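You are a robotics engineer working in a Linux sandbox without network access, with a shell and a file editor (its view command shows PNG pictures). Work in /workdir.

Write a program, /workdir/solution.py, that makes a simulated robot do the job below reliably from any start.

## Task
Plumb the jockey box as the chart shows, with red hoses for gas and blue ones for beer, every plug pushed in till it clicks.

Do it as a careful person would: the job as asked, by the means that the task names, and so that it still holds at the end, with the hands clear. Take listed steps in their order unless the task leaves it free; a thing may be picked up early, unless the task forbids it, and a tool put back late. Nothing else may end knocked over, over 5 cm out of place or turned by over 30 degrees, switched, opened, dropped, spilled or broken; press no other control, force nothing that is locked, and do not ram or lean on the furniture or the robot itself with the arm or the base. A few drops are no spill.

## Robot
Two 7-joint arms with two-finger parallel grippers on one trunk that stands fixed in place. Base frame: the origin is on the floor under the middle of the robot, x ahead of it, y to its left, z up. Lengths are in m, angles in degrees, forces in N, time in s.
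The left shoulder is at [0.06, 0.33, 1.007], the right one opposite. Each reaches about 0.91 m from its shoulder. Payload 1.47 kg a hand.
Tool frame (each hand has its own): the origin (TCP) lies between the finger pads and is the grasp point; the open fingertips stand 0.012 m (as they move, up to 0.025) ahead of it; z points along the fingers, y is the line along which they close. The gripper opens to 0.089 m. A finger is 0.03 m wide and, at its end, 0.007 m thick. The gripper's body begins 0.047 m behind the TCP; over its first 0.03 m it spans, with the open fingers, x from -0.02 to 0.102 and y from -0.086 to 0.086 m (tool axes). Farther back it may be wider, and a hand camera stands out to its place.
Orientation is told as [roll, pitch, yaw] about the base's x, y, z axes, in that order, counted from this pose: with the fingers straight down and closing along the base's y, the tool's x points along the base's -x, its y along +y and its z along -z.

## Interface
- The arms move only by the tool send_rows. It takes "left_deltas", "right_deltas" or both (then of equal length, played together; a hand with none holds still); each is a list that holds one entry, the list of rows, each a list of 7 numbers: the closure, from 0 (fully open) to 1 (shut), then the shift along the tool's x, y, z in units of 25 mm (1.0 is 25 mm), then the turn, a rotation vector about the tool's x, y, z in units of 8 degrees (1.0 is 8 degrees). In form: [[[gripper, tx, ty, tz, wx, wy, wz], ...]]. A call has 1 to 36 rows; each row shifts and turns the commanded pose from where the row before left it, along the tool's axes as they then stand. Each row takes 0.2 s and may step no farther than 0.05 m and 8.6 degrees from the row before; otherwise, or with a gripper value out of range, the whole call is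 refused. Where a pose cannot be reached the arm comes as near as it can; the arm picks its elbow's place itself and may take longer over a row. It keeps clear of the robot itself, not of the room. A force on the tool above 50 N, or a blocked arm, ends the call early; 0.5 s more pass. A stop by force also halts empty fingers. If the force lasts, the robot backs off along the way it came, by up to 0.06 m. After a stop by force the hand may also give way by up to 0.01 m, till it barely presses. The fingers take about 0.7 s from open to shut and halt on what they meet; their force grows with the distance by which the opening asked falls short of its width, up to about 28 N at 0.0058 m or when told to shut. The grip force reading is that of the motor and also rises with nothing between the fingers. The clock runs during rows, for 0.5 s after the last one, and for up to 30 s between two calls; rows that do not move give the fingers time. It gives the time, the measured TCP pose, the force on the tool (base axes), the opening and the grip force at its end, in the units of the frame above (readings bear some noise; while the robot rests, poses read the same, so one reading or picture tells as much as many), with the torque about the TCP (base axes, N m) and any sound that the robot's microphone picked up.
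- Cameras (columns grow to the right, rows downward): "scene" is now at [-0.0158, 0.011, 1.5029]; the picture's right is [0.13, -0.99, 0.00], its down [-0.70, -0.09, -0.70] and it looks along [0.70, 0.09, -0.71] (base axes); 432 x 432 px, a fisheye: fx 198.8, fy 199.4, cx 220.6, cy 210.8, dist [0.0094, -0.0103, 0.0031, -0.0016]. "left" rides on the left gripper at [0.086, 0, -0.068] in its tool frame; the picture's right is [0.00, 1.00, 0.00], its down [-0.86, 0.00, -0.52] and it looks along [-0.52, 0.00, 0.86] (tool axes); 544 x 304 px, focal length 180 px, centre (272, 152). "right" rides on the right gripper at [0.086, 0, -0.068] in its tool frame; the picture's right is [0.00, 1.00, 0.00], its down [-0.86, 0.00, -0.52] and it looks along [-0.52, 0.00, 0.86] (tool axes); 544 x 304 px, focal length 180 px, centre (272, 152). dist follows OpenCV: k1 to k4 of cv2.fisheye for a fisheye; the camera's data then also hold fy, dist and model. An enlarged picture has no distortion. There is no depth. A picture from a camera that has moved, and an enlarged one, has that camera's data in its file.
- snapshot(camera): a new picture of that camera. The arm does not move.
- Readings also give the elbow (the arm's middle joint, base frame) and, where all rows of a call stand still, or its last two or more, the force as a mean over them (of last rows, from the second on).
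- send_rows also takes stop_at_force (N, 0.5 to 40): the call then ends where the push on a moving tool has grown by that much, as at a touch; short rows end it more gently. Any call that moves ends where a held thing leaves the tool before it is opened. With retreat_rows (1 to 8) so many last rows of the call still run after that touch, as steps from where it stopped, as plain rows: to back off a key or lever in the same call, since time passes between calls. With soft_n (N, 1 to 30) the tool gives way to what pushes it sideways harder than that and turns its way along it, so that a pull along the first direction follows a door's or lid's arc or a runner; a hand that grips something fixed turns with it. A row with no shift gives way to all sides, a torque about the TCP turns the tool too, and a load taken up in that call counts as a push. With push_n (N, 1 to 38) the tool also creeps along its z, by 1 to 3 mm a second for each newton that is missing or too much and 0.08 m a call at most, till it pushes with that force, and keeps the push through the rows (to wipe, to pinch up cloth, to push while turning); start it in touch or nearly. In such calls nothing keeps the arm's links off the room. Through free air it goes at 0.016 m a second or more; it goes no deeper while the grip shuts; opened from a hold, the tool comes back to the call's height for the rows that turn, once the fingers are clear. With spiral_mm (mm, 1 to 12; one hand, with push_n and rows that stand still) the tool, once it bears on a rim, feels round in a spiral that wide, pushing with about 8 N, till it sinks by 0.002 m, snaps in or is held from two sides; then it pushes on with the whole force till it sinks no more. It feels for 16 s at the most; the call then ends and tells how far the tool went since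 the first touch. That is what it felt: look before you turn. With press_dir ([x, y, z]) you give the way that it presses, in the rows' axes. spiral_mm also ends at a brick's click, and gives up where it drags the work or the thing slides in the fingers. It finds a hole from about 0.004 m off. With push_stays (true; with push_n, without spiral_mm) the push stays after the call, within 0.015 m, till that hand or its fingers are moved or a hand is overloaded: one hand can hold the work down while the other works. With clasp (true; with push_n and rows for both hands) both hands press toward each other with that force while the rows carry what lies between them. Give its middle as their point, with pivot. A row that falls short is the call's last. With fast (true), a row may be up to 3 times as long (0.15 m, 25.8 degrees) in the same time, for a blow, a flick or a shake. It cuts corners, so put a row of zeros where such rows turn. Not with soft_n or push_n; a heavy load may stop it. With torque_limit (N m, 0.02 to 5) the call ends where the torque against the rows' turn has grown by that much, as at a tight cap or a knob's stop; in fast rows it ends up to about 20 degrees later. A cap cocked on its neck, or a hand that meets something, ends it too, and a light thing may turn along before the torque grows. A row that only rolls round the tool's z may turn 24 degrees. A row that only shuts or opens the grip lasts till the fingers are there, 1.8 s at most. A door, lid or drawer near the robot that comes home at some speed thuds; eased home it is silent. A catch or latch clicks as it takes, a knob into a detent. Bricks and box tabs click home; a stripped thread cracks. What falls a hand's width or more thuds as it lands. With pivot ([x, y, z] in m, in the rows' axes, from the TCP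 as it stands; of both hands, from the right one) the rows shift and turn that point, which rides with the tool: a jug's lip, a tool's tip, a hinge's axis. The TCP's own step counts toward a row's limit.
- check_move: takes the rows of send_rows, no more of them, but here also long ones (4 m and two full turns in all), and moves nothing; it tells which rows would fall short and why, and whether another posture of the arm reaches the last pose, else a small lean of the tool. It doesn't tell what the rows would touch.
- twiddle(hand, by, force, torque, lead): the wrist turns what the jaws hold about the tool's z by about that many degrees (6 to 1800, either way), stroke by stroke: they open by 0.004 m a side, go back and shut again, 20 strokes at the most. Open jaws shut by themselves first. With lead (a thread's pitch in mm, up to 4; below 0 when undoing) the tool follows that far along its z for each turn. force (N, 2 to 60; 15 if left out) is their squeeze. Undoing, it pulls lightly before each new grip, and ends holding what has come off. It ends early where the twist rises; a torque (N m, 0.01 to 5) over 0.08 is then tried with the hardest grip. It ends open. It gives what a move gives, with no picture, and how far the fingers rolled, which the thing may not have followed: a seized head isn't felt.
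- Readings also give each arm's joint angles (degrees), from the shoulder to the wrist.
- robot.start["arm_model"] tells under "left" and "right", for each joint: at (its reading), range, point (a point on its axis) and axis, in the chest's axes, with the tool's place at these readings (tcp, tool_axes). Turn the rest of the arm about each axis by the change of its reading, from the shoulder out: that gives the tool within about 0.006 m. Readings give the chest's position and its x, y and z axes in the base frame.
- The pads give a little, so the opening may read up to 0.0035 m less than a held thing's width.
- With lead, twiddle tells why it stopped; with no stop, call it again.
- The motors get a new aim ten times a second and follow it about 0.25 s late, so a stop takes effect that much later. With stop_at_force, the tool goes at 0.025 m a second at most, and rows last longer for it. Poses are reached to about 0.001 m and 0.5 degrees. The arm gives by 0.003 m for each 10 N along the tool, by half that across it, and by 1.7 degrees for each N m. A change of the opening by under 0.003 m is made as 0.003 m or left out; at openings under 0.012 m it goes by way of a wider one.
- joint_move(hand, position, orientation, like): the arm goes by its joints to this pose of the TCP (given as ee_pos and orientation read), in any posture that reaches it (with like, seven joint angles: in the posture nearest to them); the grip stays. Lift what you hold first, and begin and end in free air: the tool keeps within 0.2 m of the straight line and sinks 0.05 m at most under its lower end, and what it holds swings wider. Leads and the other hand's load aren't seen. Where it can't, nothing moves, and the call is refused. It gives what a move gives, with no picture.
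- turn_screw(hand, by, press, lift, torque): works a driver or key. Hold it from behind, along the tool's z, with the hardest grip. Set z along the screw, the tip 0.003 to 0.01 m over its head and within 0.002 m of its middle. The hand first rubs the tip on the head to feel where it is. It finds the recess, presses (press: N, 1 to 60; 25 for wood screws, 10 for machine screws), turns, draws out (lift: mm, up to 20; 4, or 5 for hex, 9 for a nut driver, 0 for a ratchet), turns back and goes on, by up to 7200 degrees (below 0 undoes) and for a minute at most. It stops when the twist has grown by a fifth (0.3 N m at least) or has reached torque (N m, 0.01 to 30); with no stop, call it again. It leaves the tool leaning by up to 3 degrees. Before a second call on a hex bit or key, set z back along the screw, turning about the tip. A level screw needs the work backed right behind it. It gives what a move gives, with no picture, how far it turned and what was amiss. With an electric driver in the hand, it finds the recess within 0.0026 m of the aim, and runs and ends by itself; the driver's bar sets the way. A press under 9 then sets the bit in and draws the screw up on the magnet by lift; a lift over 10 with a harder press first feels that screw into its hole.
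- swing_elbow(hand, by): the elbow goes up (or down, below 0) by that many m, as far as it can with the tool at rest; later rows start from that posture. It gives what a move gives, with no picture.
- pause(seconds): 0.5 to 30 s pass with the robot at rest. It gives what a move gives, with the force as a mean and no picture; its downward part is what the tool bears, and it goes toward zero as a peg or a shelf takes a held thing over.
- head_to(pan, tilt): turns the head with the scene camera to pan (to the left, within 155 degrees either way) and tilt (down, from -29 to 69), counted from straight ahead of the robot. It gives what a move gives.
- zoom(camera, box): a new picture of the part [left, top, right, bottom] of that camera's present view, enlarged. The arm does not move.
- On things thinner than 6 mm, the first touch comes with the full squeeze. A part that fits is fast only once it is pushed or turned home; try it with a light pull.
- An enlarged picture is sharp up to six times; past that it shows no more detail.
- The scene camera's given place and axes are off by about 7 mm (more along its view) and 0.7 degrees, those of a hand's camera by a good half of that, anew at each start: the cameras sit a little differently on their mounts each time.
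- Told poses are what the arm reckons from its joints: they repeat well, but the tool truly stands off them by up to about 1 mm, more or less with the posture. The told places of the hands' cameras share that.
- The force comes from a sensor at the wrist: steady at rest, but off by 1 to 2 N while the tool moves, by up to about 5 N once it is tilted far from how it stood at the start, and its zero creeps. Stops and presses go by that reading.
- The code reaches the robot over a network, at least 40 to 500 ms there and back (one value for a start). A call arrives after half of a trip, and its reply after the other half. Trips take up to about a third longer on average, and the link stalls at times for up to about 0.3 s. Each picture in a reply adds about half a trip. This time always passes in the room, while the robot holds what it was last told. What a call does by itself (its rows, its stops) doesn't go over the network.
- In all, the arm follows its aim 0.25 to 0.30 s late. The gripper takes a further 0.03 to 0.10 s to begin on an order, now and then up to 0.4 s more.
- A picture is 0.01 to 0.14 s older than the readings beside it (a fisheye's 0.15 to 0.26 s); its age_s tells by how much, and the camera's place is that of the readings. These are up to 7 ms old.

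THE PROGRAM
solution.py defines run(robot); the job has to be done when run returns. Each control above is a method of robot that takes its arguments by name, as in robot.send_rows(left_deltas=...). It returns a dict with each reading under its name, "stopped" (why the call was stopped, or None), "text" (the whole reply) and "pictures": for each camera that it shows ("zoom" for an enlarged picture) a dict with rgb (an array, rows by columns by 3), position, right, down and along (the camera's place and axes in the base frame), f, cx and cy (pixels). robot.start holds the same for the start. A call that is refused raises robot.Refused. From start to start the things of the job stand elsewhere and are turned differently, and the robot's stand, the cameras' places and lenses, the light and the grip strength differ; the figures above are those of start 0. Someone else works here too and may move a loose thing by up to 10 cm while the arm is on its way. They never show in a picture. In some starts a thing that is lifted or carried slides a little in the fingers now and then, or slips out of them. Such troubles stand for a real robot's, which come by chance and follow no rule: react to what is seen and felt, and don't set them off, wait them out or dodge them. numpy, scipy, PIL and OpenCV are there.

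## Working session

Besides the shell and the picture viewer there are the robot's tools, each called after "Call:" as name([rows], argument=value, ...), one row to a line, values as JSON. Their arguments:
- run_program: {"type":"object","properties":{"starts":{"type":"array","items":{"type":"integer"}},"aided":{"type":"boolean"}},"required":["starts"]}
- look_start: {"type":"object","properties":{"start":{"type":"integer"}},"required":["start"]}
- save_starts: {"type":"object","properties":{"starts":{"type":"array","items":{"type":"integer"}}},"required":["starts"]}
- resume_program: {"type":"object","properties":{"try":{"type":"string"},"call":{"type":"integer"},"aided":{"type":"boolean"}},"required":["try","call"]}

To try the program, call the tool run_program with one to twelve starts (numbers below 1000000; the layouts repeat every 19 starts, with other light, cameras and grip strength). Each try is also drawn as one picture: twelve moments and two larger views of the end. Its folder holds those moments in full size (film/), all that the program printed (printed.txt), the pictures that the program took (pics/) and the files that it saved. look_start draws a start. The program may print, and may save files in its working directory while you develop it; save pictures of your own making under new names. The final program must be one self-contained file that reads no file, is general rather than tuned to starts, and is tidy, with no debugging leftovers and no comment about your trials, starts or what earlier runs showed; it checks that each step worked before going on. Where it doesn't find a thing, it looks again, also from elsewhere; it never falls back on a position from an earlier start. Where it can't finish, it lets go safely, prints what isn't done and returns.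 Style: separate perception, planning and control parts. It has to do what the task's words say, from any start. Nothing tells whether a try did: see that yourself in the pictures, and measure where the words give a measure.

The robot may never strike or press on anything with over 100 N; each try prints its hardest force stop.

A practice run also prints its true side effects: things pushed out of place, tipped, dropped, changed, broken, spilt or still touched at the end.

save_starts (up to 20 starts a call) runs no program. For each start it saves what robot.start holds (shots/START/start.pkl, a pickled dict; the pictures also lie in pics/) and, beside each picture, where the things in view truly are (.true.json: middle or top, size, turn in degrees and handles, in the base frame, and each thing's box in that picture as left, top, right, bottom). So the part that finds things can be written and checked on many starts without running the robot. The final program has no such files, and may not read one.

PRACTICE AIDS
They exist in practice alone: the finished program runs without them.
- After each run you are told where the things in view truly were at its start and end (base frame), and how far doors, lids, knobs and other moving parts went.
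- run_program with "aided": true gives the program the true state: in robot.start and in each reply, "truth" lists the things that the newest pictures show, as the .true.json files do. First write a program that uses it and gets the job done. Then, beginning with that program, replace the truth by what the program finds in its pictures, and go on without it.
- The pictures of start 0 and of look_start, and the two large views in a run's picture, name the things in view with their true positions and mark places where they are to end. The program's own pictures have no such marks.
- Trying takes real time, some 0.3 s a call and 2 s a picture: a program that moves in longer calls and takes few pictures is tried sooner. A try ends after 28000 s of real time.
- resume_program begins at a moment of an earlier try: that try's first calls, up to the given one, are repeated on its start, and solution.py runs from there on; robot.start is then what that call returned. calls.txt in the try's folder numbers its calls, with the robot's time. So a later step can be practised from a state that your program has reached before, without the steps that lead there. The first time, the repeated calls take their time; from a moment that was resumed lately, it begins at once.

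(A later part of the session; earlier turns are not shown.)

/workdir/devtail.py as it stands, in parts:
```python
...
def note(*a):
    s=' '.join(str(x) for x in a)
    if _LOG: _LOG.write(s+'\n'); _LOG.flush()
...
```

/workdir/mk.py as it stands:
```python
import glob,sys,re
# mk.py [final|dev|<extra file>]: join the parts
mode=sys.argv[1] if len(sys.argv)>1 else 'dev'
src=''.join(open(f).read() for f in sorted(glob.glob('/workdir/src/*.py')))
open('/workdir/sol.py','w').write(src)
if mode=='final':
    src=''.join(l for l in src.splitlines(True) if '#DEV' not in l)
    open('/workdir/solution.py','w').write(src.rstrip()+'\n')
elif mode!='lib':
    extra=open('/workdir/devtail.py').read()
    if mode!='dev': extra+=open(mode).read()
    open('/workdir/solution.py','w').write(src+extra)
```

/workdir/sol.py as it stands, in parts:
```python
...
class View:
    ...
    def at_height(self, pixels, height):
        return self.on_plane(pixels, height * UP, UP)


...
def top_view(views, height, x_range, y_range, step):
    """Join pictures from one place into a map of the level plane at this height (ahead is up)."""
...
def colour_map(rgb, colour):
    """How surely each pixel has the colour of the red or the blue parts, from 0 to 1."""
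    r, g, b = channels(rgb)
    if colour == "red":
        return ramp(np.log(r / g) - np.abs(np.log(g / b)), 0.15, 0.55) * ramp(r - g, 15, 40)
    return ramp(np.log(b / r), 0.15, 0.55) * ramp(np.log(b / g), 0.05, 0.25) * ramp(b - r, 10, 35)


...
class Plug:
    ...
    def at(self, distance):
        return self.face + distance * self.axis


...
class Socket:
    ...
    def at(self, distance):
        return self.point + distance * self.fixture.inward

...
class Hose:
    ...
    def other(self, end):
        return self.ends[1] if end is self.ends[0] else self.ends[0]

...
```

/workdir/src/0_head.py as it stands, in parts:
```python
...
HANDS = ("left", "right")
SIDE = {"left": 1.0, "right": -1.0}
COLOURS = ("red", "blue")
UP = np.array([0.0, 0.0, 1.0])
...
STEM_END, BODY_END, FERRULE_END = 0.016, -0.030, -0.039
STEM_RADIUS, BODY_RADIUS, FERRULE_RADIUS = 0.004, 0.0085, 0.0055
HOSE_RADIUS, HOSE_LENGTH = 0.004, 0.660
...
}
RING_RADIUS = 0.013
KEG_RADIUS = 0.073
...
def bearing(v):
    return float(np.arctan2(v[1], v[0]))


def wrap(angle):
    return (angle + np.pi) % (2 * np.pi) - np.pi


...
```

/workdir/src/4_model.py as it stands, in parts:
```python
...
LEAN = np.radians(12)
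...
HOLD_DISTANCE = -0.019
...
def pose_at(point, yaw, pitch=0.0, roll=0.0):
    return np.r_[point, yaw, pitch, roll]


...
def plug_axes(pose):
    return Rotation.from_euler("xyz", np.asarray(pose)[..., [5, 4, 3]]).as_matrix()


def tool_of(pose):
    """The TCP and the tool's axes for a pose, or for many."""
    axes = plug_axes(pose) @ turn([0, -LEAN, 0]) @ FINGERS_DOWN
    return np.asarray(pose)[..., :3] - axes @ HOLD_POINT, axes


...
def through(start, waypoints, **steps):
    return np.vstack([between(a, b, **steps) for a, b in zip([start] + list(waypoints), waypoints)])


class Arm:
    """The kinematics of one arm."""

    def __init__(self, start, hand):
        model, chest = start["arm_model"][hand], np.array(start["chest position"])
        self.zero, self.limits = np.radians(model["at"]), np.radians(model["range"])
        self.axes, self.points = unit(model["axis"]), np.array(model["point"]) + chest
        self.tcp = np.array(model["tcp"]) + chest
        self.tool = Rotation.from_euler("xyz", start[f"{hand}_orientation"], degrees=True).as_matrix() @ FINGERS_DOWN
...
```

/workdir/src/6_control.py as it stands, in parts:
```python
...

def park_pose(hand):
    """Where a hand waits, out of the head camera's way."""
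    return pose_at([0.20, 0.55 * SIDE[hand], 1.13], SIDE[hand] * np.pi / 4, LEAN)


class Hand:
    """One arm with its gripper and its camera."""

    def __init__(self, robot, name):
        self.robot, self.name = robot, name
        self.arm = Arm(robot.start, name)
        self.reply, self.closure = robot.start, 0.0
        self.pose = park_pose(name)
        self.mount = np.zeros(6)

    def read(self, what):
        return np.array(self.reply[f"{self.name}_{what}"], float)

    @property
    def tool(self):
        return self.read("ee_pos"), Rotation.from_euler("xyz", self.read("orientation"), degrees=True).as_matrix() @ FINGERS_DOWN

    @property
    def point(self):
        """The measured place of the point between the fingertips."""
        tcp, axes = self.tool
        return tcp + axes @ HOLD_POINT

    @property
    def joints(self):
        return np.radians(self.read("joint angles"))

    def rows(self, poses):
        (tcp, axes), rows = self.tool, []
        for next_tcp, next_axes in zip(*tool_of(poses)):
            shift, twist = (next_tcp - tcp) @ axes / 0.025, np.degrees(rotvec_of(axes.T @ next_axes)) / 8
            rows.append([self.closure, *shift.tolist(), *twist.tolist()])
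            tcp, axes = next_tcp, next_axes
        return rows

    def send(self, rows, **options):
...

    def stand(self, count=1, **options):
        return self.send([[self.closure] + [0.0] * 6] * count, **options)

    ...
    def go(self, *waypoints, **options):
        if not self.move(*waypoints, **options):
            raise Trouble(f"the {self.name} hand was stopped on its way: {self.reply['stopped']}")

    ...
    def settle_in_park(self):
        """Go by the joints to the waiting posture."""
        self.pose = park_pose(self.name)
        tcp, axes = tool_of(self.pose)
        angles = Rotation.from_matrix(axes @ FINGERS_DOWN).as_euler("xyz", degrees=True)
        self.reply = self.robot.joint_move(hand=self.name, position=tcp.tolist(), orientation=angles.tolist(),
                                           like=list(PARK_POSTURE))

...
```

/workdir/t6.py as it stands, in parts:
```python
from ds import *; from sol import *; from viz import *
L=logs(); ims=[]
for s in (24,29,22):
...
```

View /workdir/v/a.png

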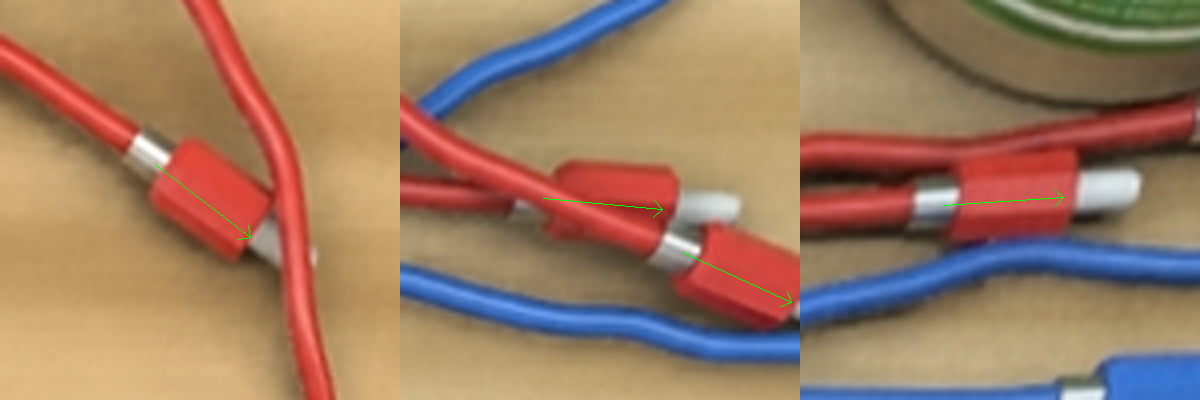

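```bash
cd /workdir; python - <<'EOF'
s=open('src/4_model.py').read()
a=s.index('class Arm:')
open('armdev.py','w').write('from sol import *\n'+s[a:])
open('src/4_model.py','w').write(s[:a].rstrip()+'''


def park_pose(hand):
    """Where a hand waits, out of the head camera's way."""
    return pose_at([0.20, 0.55 * SIDE[hand], 1.13], SIDE[hand] * np.pi / 4, LEAN)


def socket_pose(socket, yaw, gap):
    """The pose with the plug's tip this far before a socket; at a keg the yaw is free."""
    point = socket.at(HOLD_DISTANCE - STEM_END - gap)
    if socket.on_keg:
        return pose_at(point, yaw, np.pi / 2)
    return pose_at(point, yaw + wrap(bearing(socket.fixture.back) - yaw))


# ---- Room for the hand ---------------------------------------------------------------

# The hand with its jaws nearly shut, as balls (x, y, z, radius) in the tool's frame.
HAND_SHAPE = np.array([(x, side * y, z, radius) for side in (1, -1) for x, y, z, radius in [
    (0, 0.011, 0.012, 0.014), (0, 0.015, -0.012, 0.015), (0, 0.045, -0.048, 0.016),
    (0, 0.024, -0.078, 0.027), (0, 0.024, -0.11, 0.027), (0, 0.024, -0.14, 0.027),
    (0, 0.012, -0.18, 0.04), (0, 0, -0.23, 0.042), (0, 0, -0.28, 0.05),
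    (0.088, 0, -0.072, 0.022), (0.05, 0, -0.11, 0.016)]])


def distance_to_fixtures(points, bench):
    """How far these points are from the kegs, the regulator, the box and the plugs in them."""
    def outside(*excess):
        return np.linalg.norm(np.maximum(excess, 0), axis=0) + np.minimum(np.max(excess, axis=0), 0)

    height, distances = points[..., 2] - bench.table, []
    for fixture in bench.fixtures:
        offset = points - fixture.middle
        if fixture.kind == "keg":
            away = np.linalg.norm(offset[..., :2], axis=-1)
            distances += [outside(away - KEG_RADIUS, height - 0.115), outside(away - 0.06, offset[..., 2])]
        else:
            width, depth, top = BLOCKS[fixture.kind]
            distances.append(outside(np.abs(offset @ fixture.back - depth / 2) - depth / 2,
                                     np.abs(offset @ np.cross(fixture.back, UP)) - width / 2, height - top))
    for socket in bench.sockets:
        if socket.filled:
            distances += [np.linalg.norm(points - socket.at(-run), axis=-1) - 0.009 for run in (0.01, 0.025, 0.04)]
    return np.min(distances, axis=0)


def clearance(poses, bench):
    """The least distance of the hand from the fixtures at each of these poses."""
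    tcps, axes = tool_of(np.atleast_2d(poses))
    balls = tcps[:, None] + np.einsum("nij,bj->nbi", axes, HAND_SHAPE[:, :3])
    return (distance_to_fixtures(balls, bench) - HAND_SHAPE[:, 3]).min(1)


def way_is_clear(waypoints, bench, margin=0.006, loaded=False):
    poses = np.vstack([waypoints[0], through(waypoints[0], waypoints[1:], step=0.012)])
    if loaded and distance_to_fixtures(poses[:, :3] + 0.03 * plug_axes(poses)[..., 0], bench).min() < 0.004:
        return False
    return clearance(poses, bench).min() > margin


def finger_room(point, axis, clutter, inner):
    """How far from a grasp's middle line the nearest thing lies that a finger could land on."""
    offset = (clutter - point)[:, :2]
    along, across = offset @ axis[:2], np.abs(offset @ np.cross(UP, axis)[:2])
    return float(np.min(across[(np.abs(along) < 0.018) & (across > inner)], initial=0.05))
''')
s=open('src/0_head.py').read()
s=s.replace('RING_RADIUS = 0.013','BLOCKS = {"regulator": (0.15, 0.16, 0.27), "box": (0.26, 0.35, 0.27)}  # width, depth, height\nRING_RADIUS = 0.013')
open('src/0_head.py','w').write(s)
s=open('src/6_control.py').read()
a=s.index('def park_pose'); b=s.index('class Hand')
s=s[:a]+s[b:]
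s=s.replace("        self.arm = Arm(robot.start, name)\n","")
a=s.index('    @property\n    def joints'); b=s.index('    def rows(')
s=s[:a]+s[b:]
s=s.replace('''    def stand(self''','''    def reaches(self, waypoints):
        """Whether the arm could pass through these poses from where it is."""
        poses = through(self.pose, waypoints, step=0.3, twist=0.6)
        try:
            answer = self.robot.check_move(**{f"{self.name}_deltas": [self.rows(poses)]})
        except self.robot.Refused as refusal:
            note("   refused", refusal)  #DEV
            return False
        if "every row is in reach" not in answer["text"]: note("   check", len(poses), answer["text"][:300])  #DEV
        return "every row is in reach" in answer["text"]

    def stand(self''')
open('src/6_control.py','w').write(s)
EOF
cat > src/3_bench.py <<'EOF'

@dataclass
class Bench:
    """The table and what stands on it."""
    table: float
    fixtures: list
    colour: np.ndarray = None
    outline: np.ndarray = None
    sockets: list = field(default_factory=list)

    def inside(self, point):
        """How far a point lies within the table's edge."""
        return cv2.pointPolygonTest(self.outline.astype(np.float32), (float(point[0]), float(point[1])), True)

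    def keg_socket(self, socket):
        """The socket that the chart joins to this one of the regulator or the box."""
        return next(other for other in self.sockets
                    if other.on_keg and (other.colour, other.drink) == (socket.colour, socket.drink))


def table_view(views, table):
    return top_view(views, table + BODY_RADIUS, (0.05, 1.0), (-0.85, 0.85), 0.001)


def close_up(view, point, bench, half=0.06):
    """A top view of the table round a point, from a hand's camera."""
    return top_view([view], bench.table + BODY_RADIUS, (point[0] - half, point[0] + half),
                    (point[1] - half, point[1] + half), 0.0005)


def clutter_of(top, table):
    """Every spot of a top view that shows a hose or a plug."""
    mask = sum(colour_map(top.rgb, colour) for colour in COLOURS) > 0.5
    mask = cv2.morphologyEx(mask.astype(np.uint8), cv2.MORPH_OPEN, np.ones((3, 3)))
    return top.at_height(np.argwhere(mask[::2, ::2])[:, ::-1] * 2, table + HOSE_RADIUS)
EOF
cat > e2.py <<'EOF'
R=np.radians
def run(robot):
    hands={n:Hand(robot,n) for n in HANDS}
    for h in hands.values(): h.settle_in_park()
    L=hands['left']
    for y in (0.2,0.24,0.28):
      for yaw in (0,-5,-12,-25):
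        print(y,yaw,L.reaches([pose_at([0.35,0.3,1.05],0),pose_at([0.5,y,0.8],R(yaw))]))
    for p,yaw in (([0.45,-0.25,0.75],270),([0.45,-0.3,0.75],270),([0.45,-0.35,0.75],270),([0.45,-0.1,0.75],300),([0.45,-0.1,0.75],320),([0.45,-0.1,0.75],-70),([0.7,0,0.8],0),([0.7,-0.05,0.8],0),([0.2,0.3,0.75],90),([0.25,0,0.75],180)):
        print(p,yaw,L.reaches([pose_at([0.35,0.1,1.05],R(yaw)),pose_at(p,R(yaw))]))
    L.go(pose_at([0.35,0.3,1.05],0),pose_at([0.45,0.28,0.9],R(-12)))
EOF
python mk.py e2.py
```

```text
(no output)
```

Call:
run_program(starts=[38])

```text
start 38: the program ran to its end; ended at 15 s after 25 calls; force stops 0; side effects: none; picture: runs/012_start38/film.png
truly, at the start (base frame, m): blue hose middle [0.47, 0.097, 0.744]; blue hose plug middle [0.468, 0.443, 0.748], turned 178.0 degrees; blue hose plug middle [0.469, -0.248, 0.748], turned 176.0 degrees; red hose middle [0.511, 0.102, 0.744]; red hose plug middle [0.518, 0.448, 0.748], turned 176.0 degrees; red hose plug middle [0.505, -0.243, 0.748], turned 177.0 degrees; blue hose middle [0.579, 0.021, 0.744]; blue hose plug middle [0.562, 0.366, 0.748], turned 176.0 degrees; blue hose plug middle [0.595, -0.324, 0.748], turned 127.0 degrees; red hose middle [0.6, 0.141, 0.744]; red hose plug middle [0.581, 0.486, 0.748], turned 166.0 degrees; red hose plug middle [0.617, -0.204, 0.748], turned 129.0 degrees
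truly, at the end (base frame, m): blue hose middle [0.47, 0.097, 0.744]; blue hose plug middle [0.468, 0.443, 0.748], turned 178.0 degrees; blue hose plug middle [0.469, -0.248, 0.748], turned 176.0 degrees; red hose middle [0.511, 0.102, 0.744]; red hose plug middle [0.518, 0.448, 0.748], turned 176.0 degrees; red hose plug middle [0.505, -0.243, 0.748], turned 177.0 degrees; blue hose middle [0.579, 0.021, 0.744]; blue hose plug middle [0.562, 0.366, 0.748], turned 176.0 degrees; blue hose plug middle [0.595, -0.324, 0.748], turned 127.0 degrees; red hose middle [0.6, 0.141, 0.744]; red hose plug middle [0.581, 0.486, 0.748], turned 166.0 degrees; red hose plug middle [0.617, -0.204, 0.748], turned 129.0 degrees; small stout keg middle [0.716, 0.418, 0.823], turned -95.0 degrees; twin gas regulator middle [0.784, 0.24, 0.873], turned -94.0 degrees
0.2 0 True
0.2 -5 True
0.2 -12 True
0.2 -25 True
0.24 0 True
0.24 -5 True
0.24 -12 True
0.24 -25 True
0.28 0 True
0.28 -5 True
0.28 -12 True
0.28 -25 True
[0.45, -0.25, 0.75] 270 True
[0.45, -0.3, 0.75] 270 True
[0.45, -0.35, 0.75] 270 False
[0.45, -0.1, 0.75] 300 True
[0.45, -0.1, 0.75] 320 True
[0.45, -0.1, 0.75] -70 True
[0.7, 0, 0.8] 0 True
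[0.7, -0.05, 0.8] 0 True
[0.2, 0.3, 0.75] 90 False
[0.25, 0, 0.75] 180 True
```

```bash
cd /workdir; cat runs/012_start38/log.txt | cut -c1-330
```

```text
   check 10 left hand would fall short: row 10 (row 10: the arm is stretched; short by 0.017 m and 0.0 degrees; no clear posture reaches the last pose from here; it does with the tool turned by [-21.0, -21.0, 4.0] degrees about the base axes)
   check 4 left hand would fall short: row 4 (row 4: the arm would meet the robot's body; short by 0.018 m and 0.0 degrees; another posture of the arm reaches the last pose)
   t15.0 l [0.4496, 0.2817, 0.8989] [-0.1, -12.1, -11.9] F[-0.1, 0.1, 0.1] w0.0888 q[62, -34, -54, 147, -37, 48, -157]  
```

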